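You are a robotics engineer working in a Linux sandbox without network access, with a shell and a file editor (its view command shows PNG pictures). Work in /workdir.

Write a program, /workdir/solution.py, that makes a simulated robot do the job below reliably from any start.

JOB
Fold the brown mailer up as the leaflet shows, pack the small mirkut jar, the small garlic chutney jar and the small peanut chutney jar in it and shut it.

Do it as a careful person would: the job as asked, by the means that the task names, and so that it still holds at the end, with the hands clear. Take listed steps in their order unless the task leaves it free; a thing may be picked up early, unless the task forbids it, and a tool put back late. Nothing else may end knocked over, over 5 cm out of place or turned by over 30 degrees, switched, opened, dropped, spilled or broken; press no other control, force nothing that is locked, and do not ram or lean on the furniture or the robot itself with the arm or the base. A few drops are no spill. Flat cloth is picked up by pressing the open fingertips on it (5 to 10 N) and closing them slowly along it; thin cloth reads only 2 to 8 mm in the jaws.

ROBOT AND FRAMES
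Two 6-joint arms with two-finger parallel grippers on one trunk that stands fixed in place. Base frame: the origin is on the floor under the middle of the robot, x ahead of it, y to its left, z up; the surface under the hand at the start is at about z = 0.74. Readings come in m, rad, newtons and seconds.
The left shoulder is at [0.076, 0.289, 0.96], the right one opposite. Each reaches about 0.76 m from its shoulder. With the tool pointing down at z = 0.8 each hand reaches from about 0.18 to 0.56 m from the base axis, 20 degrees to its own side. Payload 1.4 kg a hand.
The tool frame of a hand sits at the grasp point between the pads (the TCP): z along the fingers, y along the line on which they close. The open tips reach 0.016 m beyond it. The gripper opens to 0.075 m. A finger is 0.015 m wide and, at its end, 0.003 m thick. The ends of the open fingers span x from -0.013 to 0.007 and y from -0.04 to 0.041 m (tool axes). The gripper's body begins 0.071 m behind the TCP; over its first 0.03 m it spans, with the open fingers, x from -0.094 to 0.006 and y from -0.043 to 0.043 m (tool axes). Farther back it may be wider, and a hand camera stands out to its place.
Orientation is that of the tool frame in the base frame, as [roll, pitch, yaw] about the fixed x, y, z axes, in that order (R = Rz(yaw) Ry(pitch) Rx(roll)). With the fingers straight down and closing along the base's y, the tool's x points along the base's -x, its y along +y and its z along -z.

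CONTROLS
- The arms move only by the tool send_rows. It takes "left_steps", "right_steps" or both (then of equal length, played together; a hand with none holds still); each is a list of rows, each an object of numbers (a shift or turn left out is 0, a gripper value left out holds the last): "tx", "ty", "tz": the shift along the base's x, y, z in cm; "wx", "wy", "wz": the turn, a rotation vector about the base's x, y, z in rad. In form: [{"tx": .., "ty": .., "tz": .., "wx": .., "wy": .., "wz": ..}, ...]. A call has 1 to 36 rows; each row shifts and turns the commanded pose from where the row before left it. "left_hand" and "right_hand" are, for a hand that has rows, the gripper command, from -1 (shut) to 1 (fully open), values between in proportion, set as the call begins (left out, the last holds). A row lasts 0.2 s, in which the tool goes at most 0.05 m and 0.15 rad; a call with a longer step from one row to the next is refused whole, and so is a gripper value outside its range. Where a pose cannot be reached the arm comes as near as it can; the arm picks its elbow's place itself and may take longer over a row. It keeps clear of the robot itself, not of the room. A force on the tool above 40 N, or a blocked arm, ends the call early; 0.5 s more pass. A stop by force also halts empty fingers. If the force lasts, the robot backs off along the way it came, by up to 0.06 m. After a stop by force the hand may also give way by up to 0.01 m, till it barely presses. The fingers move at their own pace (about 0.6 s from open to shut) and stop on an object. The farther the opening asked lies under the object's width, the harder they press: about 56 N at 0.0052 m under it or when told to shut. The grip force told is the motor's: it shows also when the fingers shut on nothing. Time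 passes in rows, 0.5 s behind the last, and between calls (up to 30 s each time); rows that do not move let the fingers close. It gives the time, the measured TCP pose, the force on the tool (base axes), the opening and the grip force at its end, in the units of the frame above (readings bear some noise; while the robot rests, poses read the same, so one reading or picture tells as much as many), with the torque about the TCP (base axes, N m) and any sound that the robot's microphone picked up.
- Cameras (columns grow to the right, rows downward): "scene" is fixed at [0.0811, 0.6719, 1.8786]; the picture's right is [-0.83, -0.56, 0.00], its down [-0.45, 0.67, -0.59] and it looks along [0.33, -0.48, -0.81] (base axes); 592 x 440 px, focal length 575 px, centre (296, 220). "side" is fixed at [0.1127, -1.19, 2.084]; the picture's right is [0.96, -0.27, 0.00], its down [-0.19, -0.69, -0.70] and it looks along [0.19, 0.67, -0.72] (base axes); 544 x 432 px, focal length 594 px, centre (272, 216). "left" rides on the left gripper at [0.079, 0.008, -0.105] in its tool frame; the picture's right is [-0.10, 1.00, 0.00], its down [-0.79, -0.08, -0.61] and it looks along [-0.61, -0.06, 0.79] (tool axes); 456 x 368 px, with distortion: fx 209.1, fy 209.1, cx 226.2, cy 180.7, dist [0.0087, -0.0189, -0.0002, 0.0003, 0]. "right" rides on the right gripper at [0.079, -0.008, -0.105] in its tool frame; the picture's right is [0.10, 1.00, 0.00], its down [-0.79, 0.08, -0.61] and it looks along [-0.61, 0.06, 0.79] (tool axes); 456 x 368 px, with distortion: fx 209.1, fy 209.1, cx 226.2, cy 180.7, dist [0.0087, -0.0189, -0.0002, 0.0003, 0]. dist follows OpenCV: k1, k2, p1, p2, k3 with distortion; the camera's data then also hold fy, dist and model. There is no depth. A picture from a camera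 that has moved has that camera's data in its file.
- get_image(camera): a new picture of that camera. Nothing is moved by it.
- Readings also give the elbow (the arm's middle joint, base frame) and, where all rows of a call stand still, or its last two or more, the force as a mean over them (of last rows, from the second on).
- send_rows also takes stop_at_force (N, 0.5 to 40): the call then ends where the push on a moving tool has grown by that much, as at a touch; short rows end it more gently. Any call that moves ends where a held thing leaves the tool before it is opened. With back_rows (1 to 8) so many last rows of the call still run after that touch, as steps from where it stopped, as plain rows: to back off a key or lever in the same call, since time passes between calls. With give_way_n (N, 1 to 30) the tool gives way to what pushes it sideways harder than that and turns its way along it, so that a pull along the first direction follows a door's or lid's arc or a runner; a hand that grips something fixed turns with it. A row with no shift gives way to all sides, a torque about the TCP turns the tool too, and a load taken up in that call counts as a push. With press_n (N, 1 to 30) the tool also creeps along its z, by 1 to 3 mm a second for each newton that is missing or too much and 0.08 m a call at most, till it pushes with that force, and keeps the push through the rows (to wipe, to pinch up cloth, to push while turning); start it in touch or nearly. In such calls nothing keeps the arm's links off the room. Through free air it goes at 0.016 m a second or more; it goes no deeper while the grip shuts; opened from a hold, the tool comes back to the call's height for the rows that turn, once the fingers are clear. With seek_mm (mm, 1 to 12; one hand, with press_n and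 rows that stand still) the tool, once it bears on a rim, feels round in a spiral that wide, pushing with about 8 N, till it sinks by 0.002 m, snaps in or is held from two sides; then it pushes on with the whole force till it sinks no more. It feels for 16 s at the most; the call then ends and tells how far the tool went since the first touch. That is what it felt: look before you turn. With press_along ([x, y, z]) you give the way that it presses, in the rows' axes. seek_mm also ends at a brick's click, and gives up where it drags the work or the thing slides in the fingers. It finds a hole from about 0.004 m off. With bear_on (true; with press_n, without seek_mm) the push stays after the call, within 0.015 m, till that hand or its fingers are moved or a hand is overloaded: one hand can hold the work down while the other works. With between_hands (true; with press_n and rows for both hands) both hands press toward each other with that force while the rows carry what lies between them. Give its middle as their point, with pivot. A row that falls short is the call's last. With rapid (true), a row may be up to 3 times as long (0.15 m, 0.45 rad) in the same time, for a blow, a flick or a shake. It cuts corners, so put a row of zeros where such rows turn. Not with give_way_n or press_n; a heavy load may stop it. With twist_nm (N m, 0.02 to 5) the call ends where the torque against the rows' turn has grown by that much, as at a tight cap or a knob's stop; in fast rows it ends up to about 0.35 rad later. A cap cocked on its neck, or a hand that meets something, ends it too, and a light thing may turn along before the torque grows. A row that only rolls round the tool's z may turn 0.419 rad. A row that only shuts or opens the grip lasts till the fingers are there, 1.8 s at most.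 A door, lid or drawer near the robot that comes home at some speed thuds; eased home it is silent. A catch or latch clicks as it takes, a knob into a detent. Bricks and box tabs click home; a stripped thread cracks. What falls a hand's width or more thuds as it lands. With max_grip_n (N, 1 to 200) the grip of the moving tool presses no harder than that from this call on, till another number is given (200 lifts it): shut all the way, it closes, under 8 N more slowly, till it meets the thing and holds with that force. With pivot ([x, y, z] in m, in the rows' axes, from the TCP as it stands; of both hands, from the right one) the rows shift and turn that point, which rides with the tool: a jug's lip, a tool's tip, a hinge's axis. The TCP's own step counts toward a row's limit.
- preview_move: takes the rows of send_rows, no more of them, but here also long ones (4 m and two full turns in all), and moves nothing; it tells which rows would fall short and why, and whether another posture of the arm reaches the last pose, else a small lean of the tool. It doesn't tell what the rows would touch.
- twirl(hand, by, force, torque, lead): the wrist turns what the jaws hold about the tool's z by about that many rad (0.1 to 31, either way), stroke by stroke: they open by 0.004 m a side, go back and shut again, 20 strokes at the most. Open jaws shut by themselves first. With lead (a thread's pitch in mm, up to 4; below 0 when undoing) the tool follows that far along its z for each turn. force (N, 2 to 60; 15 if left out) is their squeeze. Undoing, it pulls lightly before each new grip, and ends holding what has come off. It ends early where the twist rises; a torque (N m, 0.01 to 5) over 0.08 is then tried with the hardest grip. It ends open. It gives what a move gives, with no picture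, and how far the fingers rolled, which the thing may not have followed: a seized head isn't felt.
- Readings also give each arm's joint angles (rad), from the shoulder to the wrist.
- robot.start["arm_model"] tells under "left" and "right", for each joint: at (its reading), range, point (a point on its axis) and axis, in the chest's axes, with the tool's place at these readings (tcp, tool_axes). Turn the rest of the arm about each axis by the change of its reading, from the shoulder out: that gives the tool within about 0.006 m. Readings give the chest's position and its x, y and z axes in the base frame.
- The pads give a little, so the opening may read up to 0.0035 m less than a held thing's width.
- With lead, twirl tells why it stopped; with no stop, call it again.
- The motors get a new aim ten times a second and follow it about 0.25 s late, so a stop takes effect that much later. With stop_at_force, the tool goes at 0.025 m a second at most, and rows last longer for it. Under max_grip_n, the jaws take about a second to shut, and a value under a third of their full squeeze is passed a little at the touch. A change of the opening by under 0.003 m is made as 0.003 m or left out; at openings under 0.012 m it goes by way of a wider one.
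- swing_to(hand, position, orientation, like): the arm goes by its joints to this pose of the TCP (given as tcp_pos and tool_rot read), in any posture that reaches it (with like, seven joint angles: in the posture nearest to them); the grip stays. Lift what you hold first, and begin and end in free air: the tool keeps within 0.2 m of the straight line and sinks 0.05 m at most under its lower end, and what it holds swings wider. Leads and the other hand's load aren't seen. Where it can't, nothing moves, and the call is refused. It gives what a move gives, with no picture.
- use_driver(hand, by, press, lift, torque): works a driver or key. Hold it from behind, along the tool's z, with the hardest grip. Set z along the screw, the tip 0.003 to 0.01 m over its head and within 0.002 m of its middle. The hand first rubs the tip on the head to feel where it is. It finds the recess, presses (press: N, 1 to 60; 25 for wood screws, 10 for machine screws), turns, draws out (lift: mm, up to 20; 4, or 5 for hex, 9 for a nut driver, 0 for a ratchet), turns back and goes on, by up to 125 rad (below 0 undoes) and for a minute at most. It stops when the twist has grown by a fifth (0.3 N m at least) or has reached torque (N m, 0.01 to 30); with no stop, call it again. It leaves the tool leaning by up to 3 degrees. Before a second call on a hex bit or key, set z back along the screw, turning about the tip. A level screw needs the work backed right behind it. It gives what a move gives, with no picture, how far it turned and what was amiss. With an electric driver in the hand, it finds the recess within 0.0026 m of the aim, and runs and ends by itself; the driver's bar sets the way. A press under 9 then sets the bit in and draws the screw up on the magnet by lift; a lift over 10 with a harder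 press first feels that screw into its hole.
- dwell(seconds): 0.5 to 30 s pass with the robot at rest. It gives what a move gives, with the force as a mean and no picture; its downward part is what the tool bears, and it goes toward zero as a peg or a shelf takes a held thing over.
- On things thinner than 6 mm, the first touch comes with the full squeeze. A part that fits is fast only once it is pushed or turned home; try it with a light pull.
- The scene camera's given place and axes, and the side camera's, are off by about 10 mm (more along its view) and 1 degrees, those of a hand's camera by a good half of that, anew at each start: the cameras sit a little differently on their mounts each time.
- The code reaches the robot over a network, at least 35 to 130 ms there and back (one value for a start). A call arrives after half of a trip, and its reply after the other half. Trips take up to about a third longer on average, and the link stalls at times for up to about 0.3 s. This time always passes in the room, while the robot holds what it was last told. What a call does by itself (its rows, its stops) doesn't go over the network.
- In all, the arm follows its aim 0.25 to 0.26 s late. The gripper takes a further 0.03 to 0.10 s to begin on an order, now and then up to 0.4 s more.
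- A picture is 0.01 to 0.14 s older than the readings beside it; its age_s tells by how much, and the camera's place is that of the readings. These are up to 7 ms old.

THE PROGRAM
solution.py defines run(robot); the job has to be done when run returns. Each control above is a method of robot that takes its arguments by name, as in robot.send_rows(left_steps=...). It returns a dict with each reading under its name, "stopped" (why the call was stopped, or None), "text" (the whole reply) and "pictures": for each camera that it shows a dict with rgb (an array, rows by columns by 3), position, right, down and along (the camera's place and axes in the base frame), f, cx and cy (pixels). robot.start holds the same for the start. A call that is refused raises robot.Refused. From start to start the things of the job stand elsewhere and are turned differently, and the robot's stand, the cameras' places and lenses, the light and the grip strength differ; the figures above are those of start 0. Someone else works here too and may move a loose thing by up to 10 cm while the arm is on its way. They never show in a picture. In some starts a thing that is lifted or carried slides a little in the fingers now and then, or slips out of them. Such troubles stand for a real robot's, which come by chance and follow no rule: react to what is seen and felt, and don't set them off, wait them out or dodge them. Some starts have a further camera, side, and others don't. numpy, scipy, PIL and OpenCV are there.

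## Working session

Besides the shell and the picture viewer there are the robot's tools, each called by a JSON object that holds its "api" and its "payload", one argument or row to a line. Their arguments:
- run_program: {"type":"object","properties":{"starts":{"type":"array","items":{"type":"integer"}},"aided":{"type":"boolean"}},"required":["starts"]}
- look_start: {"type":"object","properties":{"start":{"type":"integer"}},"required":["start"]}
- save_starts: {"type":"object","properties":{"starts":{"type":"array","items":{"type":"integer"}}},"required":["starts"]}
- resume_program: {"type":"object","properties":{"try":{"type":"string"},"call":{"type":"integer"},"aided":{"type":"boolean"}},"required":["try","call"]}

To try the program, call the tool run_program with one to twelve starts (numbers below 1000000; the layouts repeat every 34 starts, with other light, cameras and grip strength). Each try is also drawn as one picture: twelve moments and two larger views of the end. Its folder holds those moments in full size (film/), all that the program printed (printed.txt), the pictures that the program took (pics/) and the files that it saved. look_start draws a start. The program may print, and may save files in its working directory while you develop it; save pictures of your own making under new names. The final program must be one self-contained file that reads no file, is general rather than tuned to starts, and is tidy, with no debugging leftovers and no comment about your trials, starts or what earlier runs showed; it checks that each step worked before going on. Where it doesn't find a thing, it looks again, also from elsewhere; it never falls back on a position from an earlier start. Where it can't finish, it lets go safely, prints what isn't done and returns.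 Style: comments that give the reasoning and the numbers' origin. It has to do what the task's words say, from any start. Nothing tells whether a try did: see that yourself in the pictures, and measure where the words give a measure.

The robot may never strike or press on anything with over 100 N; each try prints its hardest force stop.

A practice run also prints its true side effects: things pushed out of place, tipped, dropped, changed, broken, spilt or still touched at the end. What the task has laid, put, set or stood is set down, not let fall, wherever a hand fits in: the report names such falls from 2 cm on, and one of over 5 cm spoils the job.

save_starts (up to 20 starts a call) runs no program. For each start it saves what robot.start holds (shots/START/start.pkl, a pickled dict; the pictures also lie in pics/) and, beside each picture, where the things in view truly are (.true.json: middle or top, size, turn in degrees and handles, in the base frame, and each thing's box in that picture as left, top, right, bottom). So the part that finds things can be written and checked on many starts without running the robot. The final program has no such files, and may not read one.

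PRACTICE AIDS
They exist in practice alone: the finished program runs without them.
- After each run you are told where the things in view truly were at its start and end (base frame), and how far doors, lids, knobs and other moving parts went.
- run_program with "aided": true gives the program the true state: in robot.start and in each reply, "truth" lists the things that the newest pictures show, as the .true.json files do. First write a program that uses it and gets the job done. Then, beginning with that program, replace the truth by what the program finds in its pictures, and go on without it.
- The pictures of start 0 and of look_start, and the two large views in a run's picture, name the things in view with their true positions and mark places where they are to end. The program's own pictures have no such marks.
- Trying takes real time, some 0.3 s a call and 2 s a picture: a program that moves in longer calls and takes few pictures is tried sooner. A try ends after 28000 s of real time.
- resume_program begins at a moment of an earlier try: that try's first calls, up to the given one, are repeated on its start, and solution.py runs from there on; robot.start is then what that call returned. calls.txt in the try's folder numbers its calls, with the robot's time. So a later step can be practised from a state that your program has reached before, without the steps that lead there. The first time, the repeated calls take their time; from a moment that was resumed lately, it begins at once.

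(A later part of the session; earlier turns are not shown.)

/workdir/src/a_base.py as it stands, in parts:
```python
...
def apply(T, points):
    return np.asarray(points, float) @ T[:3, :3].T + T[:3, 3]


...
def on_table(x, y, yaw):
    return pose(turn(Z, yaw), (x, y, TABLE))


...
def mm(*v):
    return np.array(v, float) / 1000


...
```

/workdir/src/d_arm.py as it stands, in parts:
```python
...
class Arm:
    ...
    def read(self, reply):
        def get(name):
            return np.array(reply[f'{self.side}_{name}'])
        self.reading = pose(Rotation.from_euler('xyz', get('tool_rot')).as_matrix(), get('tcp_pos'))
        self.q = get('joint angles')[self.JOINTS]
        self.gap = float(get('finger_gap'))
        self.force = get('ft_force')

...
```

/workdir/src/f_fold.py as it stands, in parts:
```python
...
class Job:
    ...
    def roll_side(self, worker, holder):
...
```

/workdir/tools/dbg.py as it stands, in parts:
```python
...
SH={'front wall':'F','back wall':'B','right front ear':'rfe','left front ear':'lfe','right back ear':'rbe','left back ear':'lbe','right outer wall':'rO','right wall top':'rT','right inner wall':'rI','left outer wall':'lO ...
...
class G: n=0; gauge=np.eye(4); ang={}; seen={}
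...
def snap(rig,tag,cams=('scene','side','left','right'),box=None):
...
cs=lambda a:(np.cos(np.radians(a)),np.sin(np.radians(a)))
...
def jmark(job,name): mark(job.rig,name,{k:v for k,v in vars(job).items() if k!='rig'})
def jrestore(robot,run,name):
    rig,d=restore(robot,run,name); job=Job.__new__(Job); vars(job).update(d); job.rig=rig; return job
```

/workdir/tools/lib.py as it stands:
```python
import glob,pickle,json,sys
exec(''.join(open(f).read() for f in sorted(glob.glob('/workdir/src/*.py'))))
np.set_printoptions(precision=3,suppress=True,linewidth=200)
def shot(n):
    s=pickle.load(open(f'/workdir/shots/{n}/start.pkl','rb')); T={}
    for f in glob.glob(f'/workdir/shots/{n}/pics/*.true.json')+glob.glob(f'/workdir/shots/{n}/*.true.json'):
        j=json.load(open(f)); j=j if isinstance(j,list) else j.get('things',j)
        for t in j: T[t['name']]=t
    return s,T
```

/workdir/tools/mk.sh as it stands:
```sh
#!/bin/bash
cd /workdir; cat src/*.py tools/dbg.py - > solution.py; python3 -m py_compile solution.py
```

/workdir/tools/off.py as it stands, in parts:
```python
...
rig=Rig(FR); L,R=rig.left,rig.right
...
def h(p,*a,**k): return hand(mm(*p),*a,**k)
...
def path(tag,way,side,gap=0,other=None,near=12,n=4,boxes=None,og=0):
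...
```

```bash
cd /workdir; cat src/f_fold.py src/e_setup.py
```

```text
# ---------------------------------------------------------------- folding

def cs(degrees):
    return np.cos(np.radians(degrees)), np.sin(np.radians(degrees))


def raised(T, height):
    return pose(p=mm(0, 0, height)) @ T


class Job:
    """The steps of the job. Places are given in mm in the mailer's frame."""

    def __init__(self, rig, box):
        self.rig, self.box, self.angles = rig, box, {}

    def at(self, point, heading=0, lean=0, spin=0, side=0, at=(0, 0, 16)):
        return self.box @ hand(mm(*point), heading, lean, spin, mm(*at), side)

    def push(self, arm, T, force, at=(0, 0, 16)):
        return arm.pushing(T, self.box[:3, :3] @ np.array(force, float), mm(*at))

    def hold_inside(self, arm, y=58):
        s = sign(arm)
        return self.at((10, s * y, 3), 0, 13, -s * 90, -s * 15)

    def hold_flap(self, arm):
        s = sign(arm)
        return self.at((0, s * 160, 3), side=-s * 28)

    def raise_front(self, seconds=12):
        rig, left, right = self.rig, self.rig.left, self.rig.right
        pad = (0, 27, 16)
        hold = self.at((105, 5, 3), 0, 10, 0, -30)

        def edge(x, z, lean=5):
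            return self.at((x, -45, z), 0, lean, 90, 22, pad)

        def arc(angle, along, across, lean=5, radius=180):
            c, s = cs(angle)
            return self.push(right, edge(56.5 - radius * c, radius * s + 2, lean),
                             (along * c + across * s, 1, across * c - along * s), pad)

        def gripped(bottom, front, at=(0, 0, 16)):
            point = (56.5 - 113 * cs(bottom)[0] - 32 * cs(front)[0], -45, 113 * cs(bottom)[1] + 32 * cs(front)[1])
            return self.at(point, 0, 90 - front, 90, 22, at)

        rig.swing({left: raised(hold, 50), right: edge(-135, 50)}, gaps={left: 0, right: 0.054})
        rig.move({left: raised(hold, 8), right: edge(-133, 10)}, speed=0.1)
        rig.move({left: hold, right: edge(-133, 2)}, speed=0.03)
        rig.move({left: self.push(left, hold, (-7, -5, -28)), right: arc(0, 0, -5)}, speed=0.06, hold=1)
        rig.move({right: [arc(*a) for a in ((0, 14, -6), (0, 14, -1), (5, 14, 1), (14, 14, 2.5), (25, 14, 3))]},
                 speed=0.06, hold=10)
        rig.move({right: [edge(-135, 80), edge(-138, 12, 18)]}, speed=0.12)
        rig.move({right: [edge(-138, 2, 18), arc(0, 0, -4, 18), arc(0, 8, -4, 18), arc(0, 8, -1, 18)]}, speed=0.05)
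        rig.move({right: [arc(*a) for a in ((10, 8, 2, 20), (20, 7, 3, 25, 178), (30, 5, 3, 30, 175),
                                            (40, 2, 2, 35, 165), (50, 0, 1, 35, 150), (55, 0, 1, 35, 145))]}, speed=0.08)
        self.note('lifted')
        rig.move({right: gripped(55, 55, (0, 12, 16))}, gaps={right: 0.024}, speed=0.05)
        rig.move({right: gripped(55, 55)}, gaps={right: 0}, max_grip_n=25, speed=0.02, hold=4)
        rig.move({right: [gripped(45, 75), gripped(35, 90), gripped(30, 100)]}, speed=0.08)
        inside = self.at((25, 15, 3), 0, 5, 0, -25)
        rig.move({left: [hold, raised(hold, 60)]})
        rig.move({right: [gripped(15, 100), gripped(0, 100)], left: [raised(hold, 70), raised(inside, 60)]}, speed=0.1)
        rig.move({left: raised(inside, 10)}, speed=0.1)
        rig.move({left: [inside, self.push(left, inside, (-2, -4, -18))]}, speed=0.04, hold=1)
        pad = (0, 15, 16)
        self.locate()

        def outside(angle, force, lean, radius=55, clear=1.5):
            c, s = cs(angle)
            T = self.at((-56.5 - radius * c - clear * s, -50, 1.5 + radius * s - clear * c), 0, lean, 90, 28, pad)
            return self.push(right, T, (0.8 * force * s, 0, force * c), pad)
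        rig.move({right: outside(95, 0, 0, 42)}, speed=0.05, gaps={right: 0.03})
        rig.move({right: [outside(105, 2, 0), outside(125, 4, 5), outside(150, 13, 10)]}, speed=0.1)
        rig.dwell(seconds)
        self.note('front held', right)
        rig.move({right: [outside(125, 0, 5), outside(100, 0, 0), outside(80, 0, 0, 52, 5), outside(80, 0, 0, 100, 5)]},
                 speed=0.12)
        self.note('front')

    def hook(self, angle, heading, lean, y=83):
        c, s = cs(angle)
        return self.at((56.5 + 214 * c + 7 * s, y, 214 * s - 7 * c), heading, lean, 90, at=(0, 0, -14))

    def raise_back(self, seconds=12):
        rig, left, right, hook = self.rig, self.rig.left, self.rig.right, self.hook

        def roof(angle, radius, lean, spin, force=0):
            c, s = cs(angle)
            T = self.at((56.5 + radius * c + 1.5 * s, 52, 1.5 + radius * s - 1.5 * c), -85, lean, spin, at=(6, 0, 16))
            return self.push(left, T, (-0.8 * force * s, 0, force * c))
        hold = self.hold_flap(right)
        rig.move({right: [raised(hold, 90), raised(hold, 10)]}, gaps={right: 0})
        rig.move({right: [hold, self.push(right, hold, (0, 4, -18))],
                  left: [left.aim, self.at((25, 15, 3), 0, 5, 0, -25)]}, speed=0.04)
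        rig.move({left: self.at((15, 60, 120), 0, 5, 0, -25)})
        rig.swing({left: raised(hook(13, -55, 68, 160), 90)})
        rig.move({left: [hook(13, -55, 68, 160), hook(13, -55, 68)]}, speed=0.1)
        rig.move({left: [hook(*a) for a in ((25, -60, 75), (45, -68, 80), (60, -72, 80), (75, -75, 80), (90, -78, 80),
                                            (105, -80, 80), (118, -85, 72))]})
        self.note('hooked', left)
        down = [roof(126, 195, 50, 70), roof(130, 150, 38, 50, 2), roof(134, 110, 30, 45, 3), roof(138, 85, 25, 45, 4)]
        rig.move({left: down}, speed=0.12)
        self.note('slid', left)
        rig.move({left: roof(148, 84, 25, 45, 11)}, speed=0.08)
        rig.dwell(seconds)
        self.note('back held', left)
        rig.move({left: down[::-1] + [hook(118, -85, 72), hook(100, -80, 80), hook(80, -75, 80), hook(80, -75, 80, 170)]})
        rig.move({right: [hold, raised(hold, 80)], left: self.at((-10, 190, 200), -50, 50, 50)})
        self.note('back')

    def fold_back_ear(self, worker, holder):
        rig, s = self.rig, sign(worker)
        name = worker.side + ' back ear'

        def ear(angle, heading, lean, spin, clear, force=0, out=38, up=20):
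            panel = self.box @ fold({'back': 84, name: angle})[name]
            T = hand(apply(panel, mm(56.5 + up, s * (95 + out), -clear)), yaw_of(self.box) - s * heading, lean, -s * spin)
            return worker.pushing(T, force * panel[:3, 2])
        hold = self.hold_inside(holder)
        begin = min(0, self.angles.get(name, 0))
        beside = ear(begin, 80, 48, -88, 18, out=68, up=35)
        rig.swing({holder: raised(hold, 100), worker: pose(p=self.box[:3, :3] @ mm(-30, s * 30, 70)) @ beside},
                  gaps={holder: 0, worker: 0})
        rig.move({holder: raised(hold, 10), worker: beside}, speed=0.12)
        rig.move({holder: [hold, self.push(holder, hold, (0, s * 2, -20))],
                  worker: [beside, ear(begin, 80, 47, -82, 22, out=33, up=24)]}, speed=0.05)
        self.note('ready')
        rig.move({worker: [ear(*a, up=24) for a in ((20, 80, 47, -82, 8, 2, 34), (45, 76, 49, -84, 7, 2, 37),
                                                    (65, 60, 50, -85, 6, 2, 37))]}, speed=0.1, hold=3)
        self.note('hooked')
        rig.move({worker: [ear(45, 70, 49, -84, 10, out=42), self.at((15, s * 175, 30), -s * 70, 48, s * 84),
                           self.at((5, s * 175, 30), -s * 72, 44, -s * 10), ear(30, 75, 44, 12, 20, out=44)]})
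        self.note('again')
        rig.move({worker: [ear(*a) for a in ((45, 68, 44, 18, 5, 2), (85, 58, 44, 28, 4, 2), (115, 59, 44, 26, 4, 2),
                                             (142, 60, 44, 25, 3, 2))]}, speed=0.1, hold=25)
        self.note('ear held')
        rig.move({worker: [ear(100, 58, 44, 28, 10), ear(70, 58, 44, 28, 25), self.at((10, s * 170, 110), -s * 58, 35, -s * 20)]})
        rig.move({holder: [hold, raised(hold, 90)]})

    def fold_front_ear(self, worker, holder):
        rig, s = self.rig, sign(worker)
        name = worker.side + ' front ear'

        def ear(angle, twist=0, front=self.angles['front']):
            grasp = pose(np.column_stack([-s * Y, np.cross(X, -s * Y), X]) @ turn(Z, s * twist), mm(-106.5, s * 126, 1.5))
            return self.box @ fold({'front': front, name: angle})[name] @ grasp
        hold, begin = self.hold_flap(holder), self.angles.get(name, 0)
        first = ear(begin + 5, 25 - begin)
        rig.move({holder: [raised(hold, 90), raised(hold, 10)]})
        rig.swing({worker: raised(first, 60)}, gaps={worker: 0.045})
        rig.move({holder: [hold, self.push(holder, hold, (0, s * 4, -16))],
                  worker: [raised(first, 40), first]}, speed=0.05)
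        rig.move({worker: ear(30)}, gaps={worker: 0}, max_grip_n=15, speed=0.03, hold=3)
        rig.move({worker: [ear(a) for a in range(40, 146, 15)]}, speed=0.1, hold=25)
        rig.move({worker: [ear(a) for a in (130, 115, 100)] + [ear(84, 0, 95), ear(82, 0, 88)]}, speed=0.1)
        rig.grip({worker: 0.025})
        rig.move({worker: raised(ear(82, 0, 88), 60)}, speed=0.12)
        self.note('front ear')
        if worker is rig.left:
            self.nudge_back()
        rig.move({holder: [hold, raised(hold, 90)]}, speed=0.12)

    def nudge_back(self):
        rig, left, hook = self.rig, self.rig.left, self.hook
        aside = self.at((-10, 190, 200), -50, 50, 50)
        rig.move({left: [aside, hook(65, -72, 80, 170), hook(65, -72, 80), hook(85, -76, 80), hook(102, -80, 80),
                         hook(80, -75, 80), hook(80, -75, 80, 170), aside]}, gaps={left: 0})
        self.note('nudged')

    def lift_side(self, worker, holder):
        rig, s, gap = self.rig, sign(worker), 52
        hold = self.at((8, -s * 47, 3), 0, 13, s * 90, s * 24)
        pad = (0, s * gap / 2, 16)

        def outer(y, z, side, lean):
            return self.at((0, s * y, z), 0, lean, 0, -s * side, pad)

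        def arc(angle, along, across, side=10, lean=3, radius=139):
            c, sine = cs(angle)
            return self.push(worker, outer(98.2 + radius * c, radius * sine + 2, side, lean),
                             (0, -s * (along * c + across * sine), across * c - along * sine), pad)
        rig.swing({holder: raised(hold, 100), worker: outer(247, 70, 10, 3)}, gaps={holder: 0, worker: gap / 1000})
        rig.move({holder: raised(hold, 10), worker: outer(247, 10, 10, 3)}, speed=0.12)
        rig.move({holder: [hold, self.push(holder, hold, (0, s * 5, -24))], worker: [outer(246, 2, 10, 3), arc(0, 0, -4)]},
                 speed=0.04)
        rig.move({worker: [arc(0, 10, -5), arc(0, 10, -1), arc(5, 10, 1), arc(14, 10, 1.5, 14)]}, speed=0.06)
        self.note('a14')
        rig.move({worker: [arc(*a) for a in ((25, 8, 1.5, 20, 6), (37, 5, 1.5, 25, 10, 136), (50, 2, 1.5, 30, 15, 128),
                                             (70, 0, 1.5, 28, 22, 122), (90, 0, 2, 25, 24, 120))] + [outer(76, 114, 28, 24)]},
                 speed=0.1, hold=3)
        self.note('swept', worker)
        rig.move({worker: [outer(110, 125, 25, 24), outer(150, 155, 15, 24), outer(255, 150, 5, 24), outer(255, 98, 5, 24)]})
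        self.note('free')

    def roll_side(self, worker, holder):
        rig, s = self.rig, sign(worker)

        def inner(y, z, gap=52, inward=0, down=0, side=0, lean=42, x=30):
            pad = (0, -s * gap / 2, 16)
            return self.push(worker, self.at((x, s * y, z), 0, lean, 0, -s * side, pad), (0, -s * inward, -down), pad)
        rig.move({worker: [inner(200, 100, lean=30, x=5), inner(120, 108, 52, 1, 0, 8, 36, 20), inner(75, 108, 52, 3, 1, 8),
                           inner(54, 90, 52, 3, 3, 5), inner(52, 72, 52, 2, 4), inner(53, 50, 52, 1, 3),
                           inner(55, 38, 52, 1, 2)]}, speed=0.1, hold=1)
        self.note('down', worker)
        rig.move({worker: [inner(67, 38, 34, 1, 1), inner(72, 38, 34, 0, 0)]}, speed=0.05, gaps={worker: 0.034}, max_grip_n=50)
        self.note('34', worker)
        rig.grip({worker: 0.011}, hold=6)
        self.note('closed', worker)

        def press(force, y=95):
            return self.push(worker, self.at((32, s * y, 19), 0, 44), (0, 0, -force), (0, 0, -64))
        rig.move({worker: [self.at((32, s * 95, 34), 0, 44), press(8)]}, speed=0.05)
        self.note('palm', worker)
        for force, squeeze in ((20, 14), (26, 18), (32, 25)):
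            rig.grip({worker: 0}, max_grip_n=squeeze, hold=6)
            self.note('squeezed', worker)
            rig.move({worker: press(force)}, speed=0.08, hold=1)
            self.note(f'press {force}', worker)
            rig.grip({worker: 0.014}, hold=4)
            self.note('loose', worker)
            if 'click' in rig.reply.get('heard', ''):
                break
        rig.move({worker: press(0)}, speed=0.1, gaps={worker: 0.03})
        hold = self.at((8, -s * 47, 3), 0, 13, s * 90, s * 24)
        rig.move({worker: [self.at((5, s * 95, 60), 0, 40), self.at((-20, s * 110, 120), 0, 25)], holder: [hold, raised(hold, 100)]})

    def note(self, tag):
        pass


# ---------------------------------------------------------------- finding the blank

def sign(arm):
    return 1 if arm.side == 'left' else -1


def parked(arm):
    """A high pose beside the work, clear of the other arm and of the cameras' view."""
    return hand((0.30, sign(arm) * 0.42, 0.97), heading=sign(arm) * 10)


def find_blank(rig):
    """The flat blank's pose by the fixed cameras, or None."""
    found = [search_blank(rig.look(camera)) for camera in rig.fixed]
    box, share = max(found, key=lambda f: f[1])
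    return box if share > 0.35 else None


def viewpoints(arm, box):
    """Poses from which the hand's camera sees most of the blank, with every joint in
    a different place each time, so that their errors can be told apart."""
    s, shoulder = sign(arm), arm.pivots[0]
    middle = apply(box, mm(30, 0, 0))
    bearing = np.degrees(np.arctan2(*(middle - shoulder)[1::-1]))
    far = np.clip(np.linalg.norm((middle - shoulder)[:2]), 0.30, 0.47)
    for swing, radius, height, heading, lean, spin in (
            (0, far - 0.06, 0.17, 0, 0, 0), (22, far + 0.0, 0.10, -70, 15, 0), (12, far + 0.03, 0.07, -30, 35, 70),
            (-3, far + 0.05, 0.10, 0, 25, -60), (-14, far - 0.03, 0.12, 30, 15, 20), (5, far - 0.12, 0.09, -10, 10, 0)):
        angle = np.radians(bearing + s * swing)
        point = np.r_[shoulder[:2] + radius * np.array([np.cos(angle), np.sin(angle)]), TABLE + height]
        yield hand(point, bearing + s * heading, lean, s * spin)


def calibrate_arm(rig, arm, box):
    """Sight the blank from several postures; the number of sightings that worked."""
    pictures = []
    for T in viewpoints(arm, box):
        if arm.command_for(T, arm.command_q)[2] > 0.03:
            continue
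        rig.move({arm: T}, speed=0.22, hold=2, gaps={arm: MAX_GAP})
        view = rig.look(arm.side)
        pictures.append(view.picture)
        begin = view.T
        if len(arm.sightings) < 2:  # still up to some 40 px off: match the whole shape first
            seen, _ = search_blank(view, yaw_of(box) + np.arange(-10, 11, 2))
            begin = box @ inverse(seen) @ view.T
        sighting = sight_blank(view, box, begin)
        if sighting:
            arm.sightings.append((arm.reading, arm.q, *sighting))
            arm.calibrate()
    arm.mount = sight_fingers(pictures, arm.mount)
    arm.calibrate()
    return len(arm.sightings)


def calibrate(rig):
    """Bring both arms and the fixed cameras into one frame, that of the flat blank."""
    rig.move({arm: parked(arm) for arm in rig.arms.values()}, speed=0.22, hold=1)
    box = find_blank(rig)
    for camera in rig.fixed:
        view = rig.look(camera)
        seen, _ = search_blank(view, yaw_of(box) + np.arange(-6, 7, 1.5))
        sighting = sight_blank(view, box, box @ inverse(seen) @ view.T)
        if sighting:
            rig.fixed[camera] = sighting[0]
    for arm in rig.arms.values():
        calibrate_arm(rig, arm, box)
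        rig.move({arm: parked(arm)}, speed=0.22)
    return box
```

```bash
cd /workdir; python3 - <<'E'
s=open('tools/dbg.py').read().split('\n')
for i,l in enumerate(s):
    if l.startswith("    o+=' '.join(f\"{v}"):
        s[i]="""    o+=' '.join(f"{v}{'=' if 'brown mailer '+k in T else '~'}{G.seen['brown mailer '+k]['now']:.0f}" for k,v in SH.items() if 'brown mailer '+k in G.seen and abs(G.seen['brown mailer '+k]['now'])>1.5)"""
open('tools/dbg.py','w').write('\n'.join(s))
E
tools/mk.sh <<'E'
def run(robot):
    job=jrestore(robot,'050','lifted'); rig=job.rig; L,R=rig.left,rig.right
    job.roll_side(L,R); snap(rig,'box'); jmark(job,'box')
E
echo ok; cat src/c_view.py; cat tools/off.py tools/sheet.py
```

```text
ok
# ---------------------------------------------------------------- pictures

def sample(image, uv):
    """Bilinear samples of an image; NaN outside it."""
    grid = uv.reshape(-1, uv.shape[-2], 2).astype('f')
    values = cv2.remap(image, grid[..., 0], grid[..., 1], cv2.INTER_LINEAR,
                       borderMode=cv2.BORDER_CONSTANT, borderValue=(np.nan,) * 3)
    return values.reshape(uv.shape[:-1] + image.shape[2:])


def given_pose(picture):
    axes = np.column_stack([picture['right'], picture['down'], picture['along']])
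    return pose(Rotation.from_matrix(axes).as_matrix(), picture['position'])


def peak(response, positions, width):
    """Strength and sub-sample position of each row's highest peak."""
    top = response.max(1)
    near = np.abs(np.arange(response.shape[1]) - response.argmax(1)[:, None]) < width
    weight = np.maximum(response - 0.5 * top[:, None], 0) * near
    return top, (weight * positions).sum(1) / (weight.sum(1) + 1e-9)


class View:
    """A picture with the best known pose of its camera."""

    def __init__(self, picture, T):
        self.picture, self.T = picture, T
        self.rgb = cv2.GaussianBlur(picture['rgb'].astype('f'), (0, 0), 0.7)
        red, green, _ = cv2.split(self.rgb)
        # Red less green over brightness hardly depends on the light: about +0.1 on the
        # card, -0.1 on the table and 0 on the robot, the tray and the walls.
        self.warmth = (red - green) / (self.rgb.sum(-1) + 15)

    def project(self, points, T=None):
        cam = self.picture
        v = apply(inverse(self.T if T is None else T), points)
        depth = np.maximum(v[..., 2], 1e-4)
        a, b = v[..., 0] / depth, v[..., 1] / depth
        if 'dist' in cam:
            k1, k2, p1, p2, k3 = cam['dist']
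            r = np.minimum(a * a + b * b, 2.5)  # the lens model holds inside the picture only
            g = 1 + r * (k1 + r * (k2 + r * k3))
            a, b = a * g + 2 * p1 * a * b + p2 * (r + 2 * a * a), b * g + p1 * (r + 2 * b * b) + 2 * p2 * a * b
        uv = np.stack([cam['cx'] + cam['f'] * a, cam['cy'] + cam.get('fy', cam['f']) * b], -1)
        return np.clip(uv, -5000, 5000)

    def rays(self, uv):
        cam = self.picture
        K = np.array([[cam['f'], 0, cam['cx']], [0, cam.get('fy', cam['f']), cam['cy']], [0, 0, 1]], float)
        flat = cv2.undistortPoints(np.array(uv, float).reshape(-1, 1, 2), K,
                                   np.array(cam.get('dist', [0] * 5), float))[:, 0]
        return unit(np.c_[flat, np.ones(len(flat))]) @ self.T[:3, :3].T

    def on_level(self, uv, z):
        """Where the rays through these pixels meet the level z."""
        rays = self.rays(uv)
        return self.T[:3, 3] + rays * ((z - self.T[2, 3]) / rays[:, 2])[:, None]

    def across(self, points, tangents, outward, T=None):
        """Pixels of edge points, and unit pixel normals that point to the outward side."""
        uv = self.project(points, T)
        t = self.project(points + 1e-4 * tangents, T) - uv
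        n = np.c_[t[:, 1], -t[:, 0]] / (np.linalg.norm(t, axis=1)[:, None] + 1e-12)
        return uv, n * np.sign(((self.project(points + 1e-4 * outward, T) - uv) * n).sum(1))[:, None]


def search_blank(view, yaws=range(-180, 180, 4)):
    """Pose of the flat blank in one picture and the share of it that matched.

    The picture is drawn as a map of the table, and the die-cut is slid over that map:
    it should cover card, with table all round it.
    """
    cell, half = 0.005, 66  # 0.33 m either way holds the blank and its margin
    xs, ys = np.arange(-0.1, 1.1, cell), np.arange(-0.6, 0.85, cell)
    ground = np.stack(np.broadcast_arrays(xs[None], ys[:, None], TABLE), -1)
    warmth = np.nan_to_num(sample(view.warmth, view.project(ground)))
    card = (ramp(warmth, 0.03, 0.06) * ramp(warmth, 0.20, 0.16)).astype('f')  # redder is wood
    table = ramp(warmth, -0.015, -0.045).astype('f')
    best = (-np.inf, None)
    for yaw in yaws:
        inside = np.zeros((2 * half + 1,) * 2, 'f')
        for panel in PANELS.values():
            corners = (panel.outline @ turn(Z, yaw).T)[:, :2] / cell + half
            cv2.fillPoly(inside, [np.round(corners * 16).astype('i')], 1, shift=4)
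        margin = cv2.dilate(inside, np.ones((9, 9))) - inside
        score = (cv2.filter2D(card, -1, inside - 1.5 * margin, borderType=cv2.BORDER_CONSTANT)
                 + cv2.filter2D(table, -1, margin - 1.5 * inside, borderType=cv2.BORDER_CONSTANT))
        score /= inside.sum() + margin.sum()
        j, i = np.unravel_index(score.argmax(), score.shape)
        if score[j, i] > best[0]:
            best = (score[j, i], on_table(xs[i], ys[j], yaw))
    return best[1], best[0]


def sight_blank(view, box, T, reaches=(12, 8, 5, 3, 3)):
    """Camera pose from the flat blank's outline, beginning at T.

    Returns the pose and the square root of its information matrix, or None if too
    little of the outline fits. reaches: how many pixels each round searches.
    """
    points, normals = apply(box, EDGE_POINTS), EDGE_NORMALS @ box[:3, :3].T
    # A near edge ends at the card's underside, a far edge at its upper side.
    points[:, 2] -= CARD / 2 * np.sign(((T[:3, 3] - points) * normals).sum(1))
    first, slack = T, np.diag(1 / np.r_[[0.02] * 3, [0.06] * 3] ** 2)
    for reach in reaches:
        uv, n = view.across(points, np.cross(Z, normals), normals, T)
        s = np.arange(-reach - 3, reach + 3.1, 0.5)
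        v = sample(view.warmth, uv[:, None] + s[:, None] * n[:, None])
        step = np.where((v[:, :-12] > 0.04) & (v[:, 12:] < -0.02), v[:, 4:-8] - v[:, 8:-4], 0)
        strength, shift = peak(np.nan_to_num(step), s[6:-6], 5)
        ok = strength > 0.025
        if ok.sum() < 70:
            return None
        found = uv + shift[:, None] * n
        for _ in range(4):
            def misses(x):
                return ((view.project(points[ok], nudged(T, x)) - found[ok]) * n[ok]).sum(1)
            r = misses(np.zeros(6))
            J, w = jacobian(misses, np.zeros(6), r), 1 / (1 + (5 * r / reach) ** 2)
            information = J.T @ (J * w[:, None]) + slack
            T = nudged(T, -np.linalg.solve(information, J.T @ (w * r) + slack @ offset(T, first)))
    if np.mean(np.abs(r) < 1) < 0.75:
        return None
    # Edges are good to about 0.6 px; the joints' play adds some 0.3 mm and 2 mrad.
    spread = 0.36 * np.linalg.inv(information) + np.diag(np.r_[[3e-4] * 3, [2e-3] * 3] ** 2)
    return T, np.linalg.cholesky(np.linalg.inv(spread)).T


def finger_outline():
    """Points, tangents and outward directions of the open fingers' outline (tool frame),
    as the hand's camera sees it: up the pad's slanted edge, over the tip, down the back."""
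    corners = np.array([mm(-38.1, 0, -30), mm(-5.9, 0, 16), mm(7.3, 0, 16),
                        mm(7.3, 2.7, 16), mm(7.3, 7.4, -11), mm(7.3, 16.9, -34)]) + MAX_GAP / 2 * Y
    rows = []
    for s in (1, -1):
        c = corners * [1, s, 1]
        for a, b, n, out in zip(c, c[1:], (12, 3, 2, 8, 12), (-s * Y, -s * Y, Z, s * Y, s * Y)):
            rows += [(a + t * (b - a), unit(b - a), out) for t in np.linspace(0, 1, n + 2)[1:-1]]
    return [np.array(column) for column in zip(*rows)]


def sight_fingers(pictures, mount):
    """The camera's pose on the tool, from the dark open fingers in its own pictures.

    The mean of several pictures blurs all but the fingers. mount is the given pose,
    which is good to about 5 mm and half a degree.
    """
    view = View(pictures[0], mount)
    points, tangents, outward = finger_outline()
    mean = np.mean([p['rgb'] for p in pictures], 0).astype('f')
    light = np.log(cv2.GaussianBlur(mean, (0, 0), 0.6).max(-1) + 10)
    soft = cv2.GaussianBlur(light, (0, 0), 1.0)
    shifts = np.stack(np.meshgrid(*[np.arange(-27, 28, 1.5)] * 2), -1).reshape(-1, 1, 2)
    best = (-np.inf, None)
    for closer in np.arange(-0.015, 0.016, 0.003):
        uv, n = view.across(points, tangents, outward, mount @ pose(p=closer * Z))
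        contrast = sample(soft, shifts + uv + 2.5 * n) - sample(soft, shifts + uv - 2.5 * n)
        score = np.nansum(np.clip(contrast, -0.3, 0.4), 1)
        if score.max() > best[0]:
            sideways = -shifts[score.argmax(), 0] * (0.125 - closer) / view.picture['f']  # fingers at 0.125 m
            best = (score.max(), np.r_[mount[:3, :3] @ np.r_[sideways, closer], 0, 0, 0])
    x = best[1]
    for reach in (5, 3, 2):
        uv, n = view.across(points, tangents, outward, nudged(mount, x))
        s = np.arange(-reach - 1, reach + 1.1, 0.25)
        v = np.exp(sample(light, uv[:, None] + s[:, None] * n[:, None]))
        strength, shift = peak(np.nan_to_num((v[:, 8:] - v[:, :-8]) / v.mean(1)[:, None]), s[4:-4], 6)
        found, ok = uv + shift[:, None] * n, strength > 0.15
        x = least_squares(lambda x: np.r_[((view.project(points, nudged(mount, x)) - found) * n).sum(1) * ok / 0.4,
                                          x / np.r_[[0.005] * 3, [0.008] * 3]],
                          x, loss='soft_l1', x_scale=1e-3).x
    return nudged(mount, x)


exec(open('/workdir/tools/lib.py').read()); exec(open('/workdir/tools/dbg.py').read())
class FR: start=shot(0)[0]
rig=Rig(FR); L,R=rig.left,rig.right
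BOXES=[on_table(*b) for b in((.39,.12,0),(.43,.12,0),(.39,.18,0))]
def chk(tag,gl=0,gr=0,fl=None,fr=None,**P):
    o=tag+': '
    for b in BOXES:
        C=[];C0=[]
        for k,T in P.items():
            a=L if k=='l' else R; f=fl if k=='l' else fr; W=b@T if f is None else a.pushing(b@T,f); q,m=a.posture(W); mg=np.minimum(q-a.limits[:,0],a.limits[:,1]-q); 
            o+=f"{k}:"+(f"MISS{m*1e3:.0f}" if m>1e-3 else f"j{mg.argmin()+1}={np.degrees(mg.min()):.0f}")+' '; C.append(cloud(a,W,gl if k=='l' else gr,q)); C0.append(cloud(a,b@T,gl if k=='l' else gr,a.posture(b@T)[0]))
        dk=min(map(deck,C))
        if dk<.02: o+=f'DECK{dk*1e3:.0f} '
        if len(C)==2: o+=f"d{clear(*C)*1e3:.0f}/{clear(*C0)*1e3:.0f} "
        o+='| '
    print(o,'low',[int(apply(T,_B)[:,2].min()*1e3) for T in P.values()])
def h(p,*a,**k): return hand(mm(*p),*a,**k)
def _fill(p):
    o=(p.outline[:,:2]*1e3).astype('f'); lo,hi=o.min(0),o.max(0)
    g=[(x,y) for x in np.arange(lo[0],hi[0],5) for y in np.arange(lo[1],hi[1],5) if cv2.pointPolygonTest(o,(float(x),float(y)),False)>=0]
    g+=[tuple(a+(b-a)*t) for a,b in zip(o,np.roll(o,-1,0)) for t in np.linspace(0,1,max(2,int(np.linalg.norm(b-a)/4)))]
    return np.array([mm(x,y,1.5) for x,y in g])
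FILL={n:_fill(p) for n,p in PANELS.items()}; ABBR={v:k for k,v in LONG.items()}; ABBR['bottom']='base'
_chk=chk
def chk(tag,gl=0,gr=0,fl=None,fr=None,A=None,near=10,**P):
    _chk(tag,gl,gr,fl,fr,**P)
    if A is None: return
    fr_=fold({LONG[k]:v for k,v in A.items()}); b=BOXES[0]; o=''
    for k,T in P.items():
        a=L if k=='l' else R; C=apply(inverse(b),cloud(a,b@T,gl if k=='l' else gr,a.posture(b@T)[0])); nb,nf=len(_B),2*len(_F)
        for part,Q in (('body',C[:nb]),('finger',C[nb:nb+nf]),('arm',C[nb+nf:])):
            t=cKDTree(Q)
            for n,F in FILL.items():
                W=apply(fr_[n],F); d,i=t.query(W,distance_upper_bound=near/1e3); j=d.argmin()
                if d[j]<1: o+=f" {k}.{part}-{ABBR[n]}:{d[j]*1e3:.0f}"+(f"@{apply(inverse(T),Q[i[j]])[2]*1e3-16:.0f}" if part=='finger' else '')
    print('      card',o)

def path(tag,way,side,gap=0,other=None,near=12,n=4,boxes=None,og=0):
    "way: [(T, angles dict)], in box frame"
    a,o=(L,R) if side=='l' else (R,L); best={}; out=tag+': '
    pts=[(blend(A,B,t),{k:(1-t)*aa.get(k,0)+t*ab.get(k,0) for k in {*aa,*ab}},i+t) for i,((A,aa),(B,ab)) in enumerate(zip(way,way[1:])) for t in np.arange(n)/n]+[(*way[-1],len(way)-1)]
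    for bi,b in enumerate(boxes or BOXES):
        q=a.posture(b@pts[0][0])[0]; mg=(9,0,0); miss=0; dk=hh=1; low=1
        CO=cloud(o,b@other,og,o.posture(b@other)[0])[::2] if other is not None else None
        for T,A,t in pts:
            _,q,m=a.command_for(b@T,q); miss=max(miss,m); g=np.minimum(q-a.limits[:,0],a.limits[:,1]-q); mg=min(mg,(g.min(),g.argmin()+1,t))
            C=cloud(a,b@T,gap,q); dk=min(dk,deck(C)); low=min(low,C[:len(_B),2].min()-TABLE)
            if CO is not None: hh=min(hh,clear(CO,C[::3]))
            if bi: continue
            fr=fold({LONG[k]:v for k,v in A.items()}); C=apply(inverse(b),C); nb,nf=len(_B),2*len(_F)
            for part,Q in (('body',C[:nb]),('fing',C[nb:nb+nf]),('arm',C[nb+nf:])):
                tr=cKDTree(Q)
                for nm,F in FILL.items():
                    d,i=tr.query(apply(fr[nm],F),distance_upper_bound=near/1e3); j=d.argmin()
                    if d[j]<1: best.setdefault(f'{part}-{ABBR[nm]}',[]).append((round(d[j]*1e3),t))
        out+=(f'MISS{miss*1e3:.0f} ' if miss>1e-3 else '')+f'j{mg[1]}={np.degrees(mg[0]):.0f}@{mg[2]} '+(f'DECK{dk*1e3:.0f} ' if dk<.025 else '')+(f'hands{hh*1e3:.0f} ' if hh<.1 else '')+'| '
    print(out+f'low {low*1e3:.0f}\n     '+'  '.join(f'{k}:{min(v)[0]}@{min(v)[1]}({v[0][1]}-{v[-1][1]})' for k,v in best.items()))
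"sheet.py RUN cams [idx range] : contact sheet of snaps -> v/s.png ; cam may be 'scene:zoom' (crop about box)"
import sys,glob,pickle,cv2,numpy as np
run=sorted(glob.glob(f'/workdir/runs/{sys.argv[1]}*'))[-1] if sys.argv[1]!='last' else sorted(glob.glob('/workdir/runs/*'))[-1]
cams=sys.argv[2].split(','); fs=sorted(glob.glob(run+'/snap_*.pkl'))
if len(sys.argv)>3 and sys.argv[3]!='all': fs=[fs[i] for i in eval('np.r_['+sys.argv[3]+']') if i<len(fs)]
cols=int(sys.argv[4]) if len(sys.argv)>4 else 4
W=int(sys.argv[5]) if len(sys.argv)>5 else 400
H=int(W*0.8); tiles=[]; c0=np.array([.4,.1,.77])
for f in fs:
    d=pickle.load(open(f,'rb'))
    for t in d['last'].get('truth',[]):
        if t['name']=='brown mailer': c0=np.array(t['centre'])+[0,0,.04]
    if 'centre' in d: c0=d['centre']
    for c in cams:
        if c not in d['pics']: continue
        p=d['pics'][c]; im=p['rgb'][:,:,::-1]
        if c in('scene','side'):
            v=c0-p['position']; z=v@p['along']; u=p['cx']+p['f']*(v@p['right'])/z; w=p['cy']+p['f']*(v@p['down'])/z
            k=W/(p['f']*0.52/z); im=cv2.warpAffine(np.ascontiguousarray(im),np.array([[k,0,W/2-k*u],[0,k,H/2-k*w]]),(W,H),flags=cv2.INTER_CUBIC)
        else: im=cv2.resize(im[::-1,::-1],(W,H),interpolation=cv2.INTER_CUBIC)
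        im=np.ascontiguousarray(im); cv2.putText(im,f.split('snap_')[1][:-4]+' '+c,(3,13),0,0.45,(0,255,255),1,cv2.LINE_AA); tiles.append(im)
while len(tiles)%cols: tiles.append(np.zeros_like(tiles[0]))
cv2.imwrite('/workdir/v/s.png',np.vstack([np.hstack(tiles[i:i+cols]) for i in range(0,len(tiles),cols)]))
```

{"api": "resume_program", "payload": {
  "try": "050_start0",
  "call": 99,
  "aided": true
}}

```text
start 0: the program ran to its end; ended at 317 s after 20 calls; force stops 0; side effects: none; picture: runs/052_start0/film.png
truly, at the start (base frame, m): brown mailer middle [0.384, 0.118, 0.741], turned -84.0 degrees; small mirkut jar middle [0.551, -0.104, 0.766], turned -152.0 degrees; brown mailer inside top [0.388, 0.118, 0.743], turned -84.0 degrees; small garlic chutney jar middle [0.563, -0.185, 0.766], turned -152.0 degrees; small peanut chutney jar middle [0.575, -0.266, 0.766], turned -152.0 degrees; brown mailer front wall middle [0.295, 0.108, 0.741], turned to 0.0 degrees (shut 90.0, open 0.0); brown mailer right front ear middle [0.309, -0.011, 0.741], turned to -0.0 degrees (shut 90.0, open 0.0); brown mailer right outer wall middle [0.398, -0.014, 0.741], turned to -0.0 degrees (shut 90.0, open 0.0); brown mailer left front ear middle [0.283, 0.228, 0.741], turned to -0.0 degrees (shut 90.0, open 0.0); brown mailer right wall top middle [0.402, -0.05, 0.741], turned to 0.0 degrees (shut 90.0, open 0.0); brown mailer back wall middle [0.474, 0.127, 0.741], turned to -0.0 degrees (shut 90.0, open 0.0); brown mailer left outer wall middle [0.37, 0.249, 0.741], turned to -0.0 degrees (shut 90.0, open 0.0); brown mailer right back ear middle [0.485, 0.008, 0.741], turned to 0.0 degrees (shut 90.0, open 0.0); rice tin middle [0.365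, -0.585, 0.762], turned -90.0 degrees; brown mailer right inner wall middle [0.406, -0.086, 0.741], turned to 0.0 degrees (shut 90.0, open 0.0); brown mailer left wall top middle [0.366, 0.286, 0.741], turned to 0.0 degrees (shut 90.0, open 0.0)
truly, at the end (base frame, m): brown mailer middle [0.39, 0.12, 0.741], turned -84.0 degrees; small mirkut jar middle [0.551, -0.104, 0.766], turned -152.0 degrees; brown mailer inside top [0.394, 0.12, 0.743], turned -84.0 degrees; small garlic chutney jar middle [0.563, -0.185, 0.766], turned -152.0 degrees; small peanut chutney jar middle [0.575, -0.266, 0.766], turned -152.0 degrees; brown mailer right wall top middle [0.4, 0.025, 0.809], turned to 81.4 degrees (shut 90.0, open 0.0); brown mailer left wall top middle [0.38, 0.214, 0.808], turned to 93.1 degrees (shut 90.0, open 0.0); brown mailer right inner wall middle [0.399, 0.029, 0.777], turned to 97.9 degrees (shut 90.0, open 0.0); brown mailer right outer wall middle [0.4, 0.022, 0.775], turned to 89.6 degrees (shut 90.0, open 0.0); brown mailer right lid wing middle [0.459, 0.014, 0.863], turned to 1.3 degrees (shut 90.0, open 0.0); brown mailer lid middle [0.448, 0.126, 0.863], turned to -0.4 degrees (shut 90.0, open 0.0); brown mailer left front ear middle [0.349, 0.211, 0.774], turned to 89.5 degrees (shut 90.0, open 0.0); brown mailer left lid wing middle [0.437, 0.237, 0.863], turned to -1.0 degrees (shut 90.0, open 0.0); brown mailer left outer wall middle [0.38, 0.218, 0.775], turned to 89.6 degrees (shut 90.0, open 0.0); brown mailer left inner wall middle [0.381, 0.211, 0.775], turned to 86.3 degrees (shut 90.0, open 0.0); brown mailer front wall middle [0.334, 0.114, 0.775], turned to 89.4 degrees (shut 90.0, open 0.0)
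truly, parts that move: brown mailer front wall turns from 90 (shut) to 0 (open) degrees: 0 at the start, 0 to 89.4 on the way, 89.4 at the end; brown mailer right front ear turns from 90 (shut) to 0 (open) degrees: -0 at the start, -0 to -0 on the way, -0 at the end; brown mailer right outer wall turns from 90 (shut) to 0 (open) degrees: -0 at the start, -0 to 89.6 on the way, 89.6 at the end; brown mailer left front ear turns from 90 (shut) to 0 (open) degrees: -0 at the start, -0 to 90 on the way, 89.5 at the end; brown mailer right wall top turns from 90 (shut) to 0 (open) degrees: 0 at the start, 0 to 81.5 on the way, 81.4 at the end; brown mailer back wall turns from 90 (shut) to 0 (open) degrees: -0 at the start, -0 to 89.3 on the way, 89.3 at the end; brown mailer left outer wall turns from 90 (shut) to 0 (open) degrees: -0 at the start, -0 to 90.4 on the way, 89.6 at the end; brown mailer right back ear turns from 90 (shut) to 0 (open) degrees: 0 at the start, 0 to 0 on the way, 0 at the end
 tip[23.2 86.8 34.4] lag[7.  1.5 3.8][2.3 0.8 1. ] F[ 1.9 -2.2 -0.2] g31.8
[294] closed: (386,118,0) y7 t0 F=88 B=88 rfe~90 lfe=90 rbe~90 lbe=90 rO=90 rT=82 rI=98 lO=90 lT=86 lI=79
    l tip[23.  91.  34.1] lag[ 7.1 -2.5  4. ][2.  0.6 0.5] F[-1.   1.4  1.3] g18.6
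   extra {'heard': 'click, click', 'stopped in row 6 (left hand)': 'the held thing left the tool; the commanded pose is now the measured one'}
   STOP stopped in row 6 (left hand): the held thing left the tool; the commanded pose is now the measured one
[298] palm: (390,120,0) y6 t0 F=89 B=89 rfe~90 lfe=90 rbe~90 lbe=90 rO=90 rT=81 rI=98 lO=90 lT=88 lI=92
    l tip[27.9 97.  17.2] lag[-18.3   9.  -17.9][2.2 4.7 0.2] F[-1.8  1.2  8.1] g10.8
[300] squeezed: (390,120,0) y6 t0 F=89 B=89 rfe~90 lfe=90 rbe~90 lbe=90 rO=90 rT=81 rI=98 lO=90 lT=89 lI=91
    l tip[27.9 97.4 17.2] lag[-18.3   8.7 -17.9][2.  4.5 0.2] F[-2.9  2.5  8.7] g9.0
[301] press 20: (390,120,0) y6 t0 F=89 B=89 rfe~90 lfe=90 rbe~90 lbe=90 rO=90 rT=81 rI=98 lO=90 lT=89 lI=91
    l tip[ 27.2 100.5  16.3] lag[-53.4  23.5 -41.8][ 5.3 12.  -0.2] F[-3.4  1.4 19.6] g9.0
[303] loose: (390,120,0) y6 t0 F=89 B=89 rfe~90 lfe=90 rbe~90 lbe=90 rO=90 rT=81 rI=98 lO=90 lT=91 lI=88
    l tip[26.8 99.2 15.7] lag[-53.   24.7 -41.3][ 5.3 11.9 -0.4] F[-3.5  0.3 19.4] g14.1
[305] squeezed: (390,120,0) y6 t0 F=89 B=89 rfe~90 lfe=90 rbe~90 lbe=90 rO=90 rT=81 rI=98 lO=90 lT=92 lI=88
    l tip[ 27.1 100.3  16. ] lag[-53.3  23.7 -41.5][ 5.  11.9  0.1] F[-1.1  0.7 20.1] g9.3
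[306] press 26: (390,120,0) y6 t0 F=89 B=89 rfe~90 lfe=90 rbe~90 lbe=90 rO=90 rT=81 rI=98 lO=90 lT=92 lI=88
    l tip[ 22.8 103.1  11.4] lag[-67.9  30.3 -47.3][ 6.2 14.9 -0.1] F[-1.9  0.9 25.7] g9.3
[307] loose: (390,120,0) y6 t0 F=89 B=89 rfe~90 lfe=90 rbe~90 lbe=90 rO=90 rT=81 rI=98 lO=90 lT=92 lI=87
    l tip[ 23.3 101.3  11.4] lag[-68.4  32.  -47.3][ 6.5 14.8  0. ] F[-2.7  0.1 25.6] g14.1
[309] squeezed: (390,120,0) y6 t0 F=89 B=89 rfe~90 lfe=90 rbe~90 lbe=90 rO=90 rT=81 rI=98 lO=90 lT=93 lI=87
    l tip[ 24.  102.6  11.7] lag[-69.   30.8 -47.5][ 6.1 14.9  0.2] F[-4.   2.2 27.1] g9.0
[311] press 32: (390,120,0) y6 t0 F=89 B=89 rfe~90 lfe=90 rbe~90 lbe=90 rO=90 rT=81 rI=98 lO=90 lT=93 lI=87
    l tip[ 21.6 104.8  10.6] lag[-85.8  38.1 -55.1][ 7.7 18.5  0.1] F[-5.2  1.8 34.2] g9.0
[312] loose: (390,120,0) y6 t0 F=89 B=89 rfe~90 lfe=90 rbe~90 lbe=90 rO=90 rT=81 rI=98 lO=90 lT=93 lI=86
    l tip[ 21.6 103.1  10.3] lag[-85.8  39.8 -54.8][ 7.8 18.5  0.1] F[-4.8  0.5 33.8] g14.1
== box call 119
```

```bash
cd /workdir; python3 tools/sheet.py 052 scene,side,left,right all 2 600
```

```text
(no output)
```

View /workdir/v/s.png

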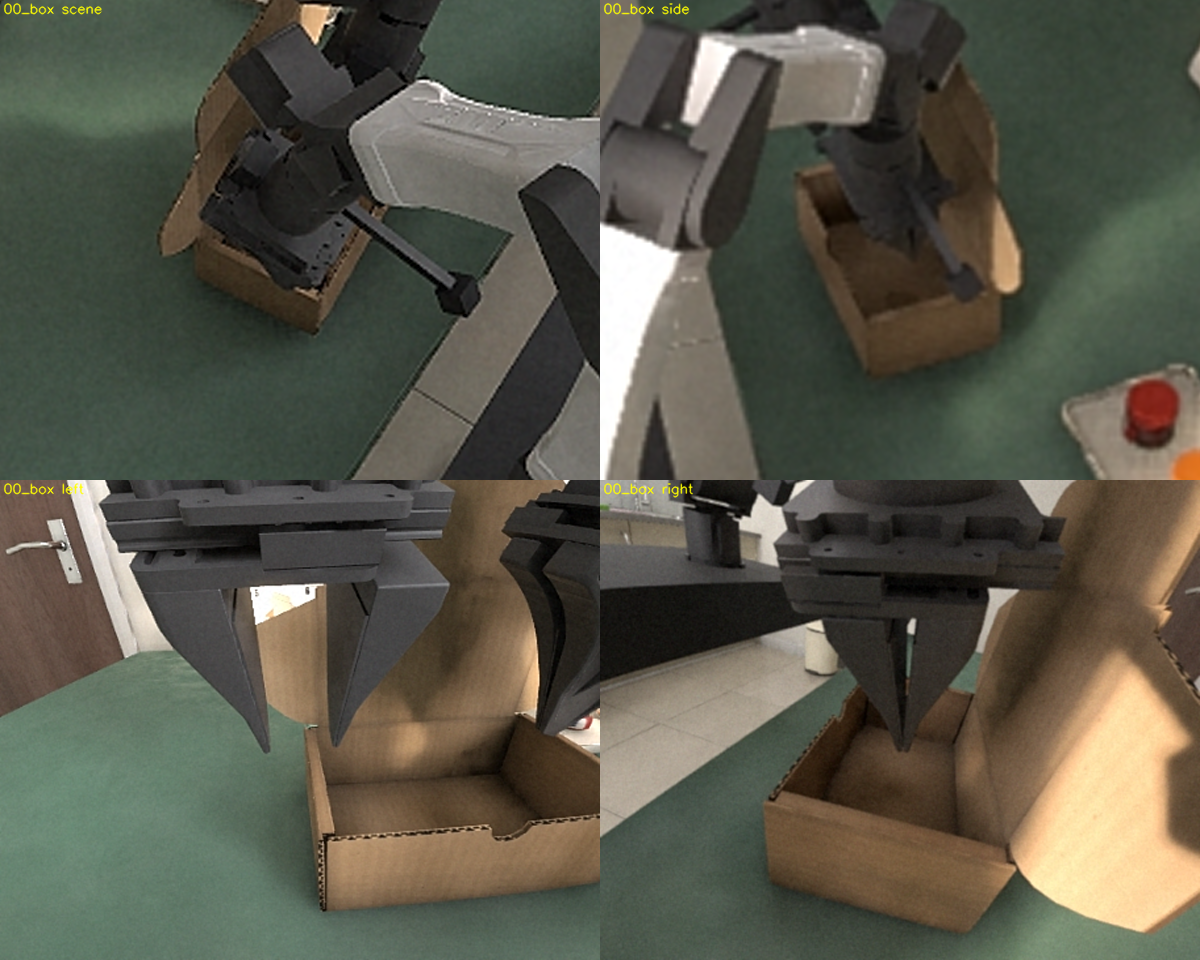

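```bash
cd /workdir; cat tools/lib.py; cat > /tmp/a.py <<'E'
exec(open('tools/off.py').read())
BOX=dict(F=89,B=89,rfe=90,lfe=90,rbe=90,lbe=90,rO=90,rT=90,rI=90,lO=90,lT=90,lI=90)
BX=[on_table(*b) for b in((.40,.12,0),(.43,.12,0),(.40,.18,0),(.40,.05,0))]
for s,sd in((-1,'r'),(1,'l')):
  for lean,hd,TK in((75,80,0),(85,80,95)):
    g=70
    def w(a,d=40,z=122,clear=2,hd=hd):
        c,si=cs(a)
        return h((57.7-d*si+clear*c,s*(87.7+d*c+clear*si),z),-s*hd,lean,0,at=mm(0,-s*g/2,16))
    hold=h((-25,-s*95,42),0,45)
    W=sd+'W'
    way=[(w(0,90,clear=25),dict(BOX,T=TK)),(w(0,40,clear=20),dict(BOX,T=TK))]+[(w(a,clear=c),dict(BOX,T=TK,**{W:a})) for a,c in((0,8),(45,3),(90,2),(135,2))]
    path(f'{sd} {lean}',way,sd,g/1e3,hold,boxes=BX,og=.01)
    print(apply(way[-1][0],[mm(0,g/2,16),mm(0,-g/2,16)])*1e3)
E
python3 /tmp/a.py
```

```text
import glob,pickle,json,sys
exec(''.join(open(f).read() for f in sorted(glob.glob('/workdir/src/*.py'))))
np.set_printoptions(precision=3,suppress=True,linewidth=200)
def shot(n):
    s=pickle.load(open(f'/workdir/shots/{n}/start.pkl','rb')); T={}
    for f in glob.glob(f'/workdir/shots/{n}/pics/*.true.json')+glob.glob(f'/workdir/shots/{n}/*.true.json'):
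        j=json.load(open(f)); j=j if isinstance(j,list) else j.get('things',j)
        for t in j: T[t['name']]=t
    return s,T
r 75: j5=23@0.0 | j5=22@0.0 | j5=29@0.0 | j5=16@0.0 | low 56
     fing-rW:0@1.5(0.75-5)
[[ 28.  -60.8 122. ]
 [ 96.9 -73.  122. ]]
r 85: j5=17@0.0 | j5=16@0.0 | j5=24@0.0 | j5=8@0.0 | low 34
     fing-rW:1@1.5(0.75-5)  fing-T:10@5(5-5)
[[ 28.  -60.8 122. ]
 [ 96.9 -73.  122. ]]
l 75: MISS29 j4=1@0.0 | MISS82 j4=1@0.0 | MISS126 j4=1@0.0 | j5=13@0.5 | low 56
     fing-lW:0@1.5(0.75-5)
[[ 96.9  73.  122. ]
 [ 28.   60.8 122. ]]
l 85: MISS139 j4=1@0.0 | MISS103 j4=1@0.0 | MISS162 j4=1@0.0 | MISS26 j4=1@0.0 | low 34
     fing-lW:0@2.25(0.75-5)  fing-T:10@5(5-5)
[[ 96.9  73.  122. ]
 [ 28.   60.8 122. ]]
```

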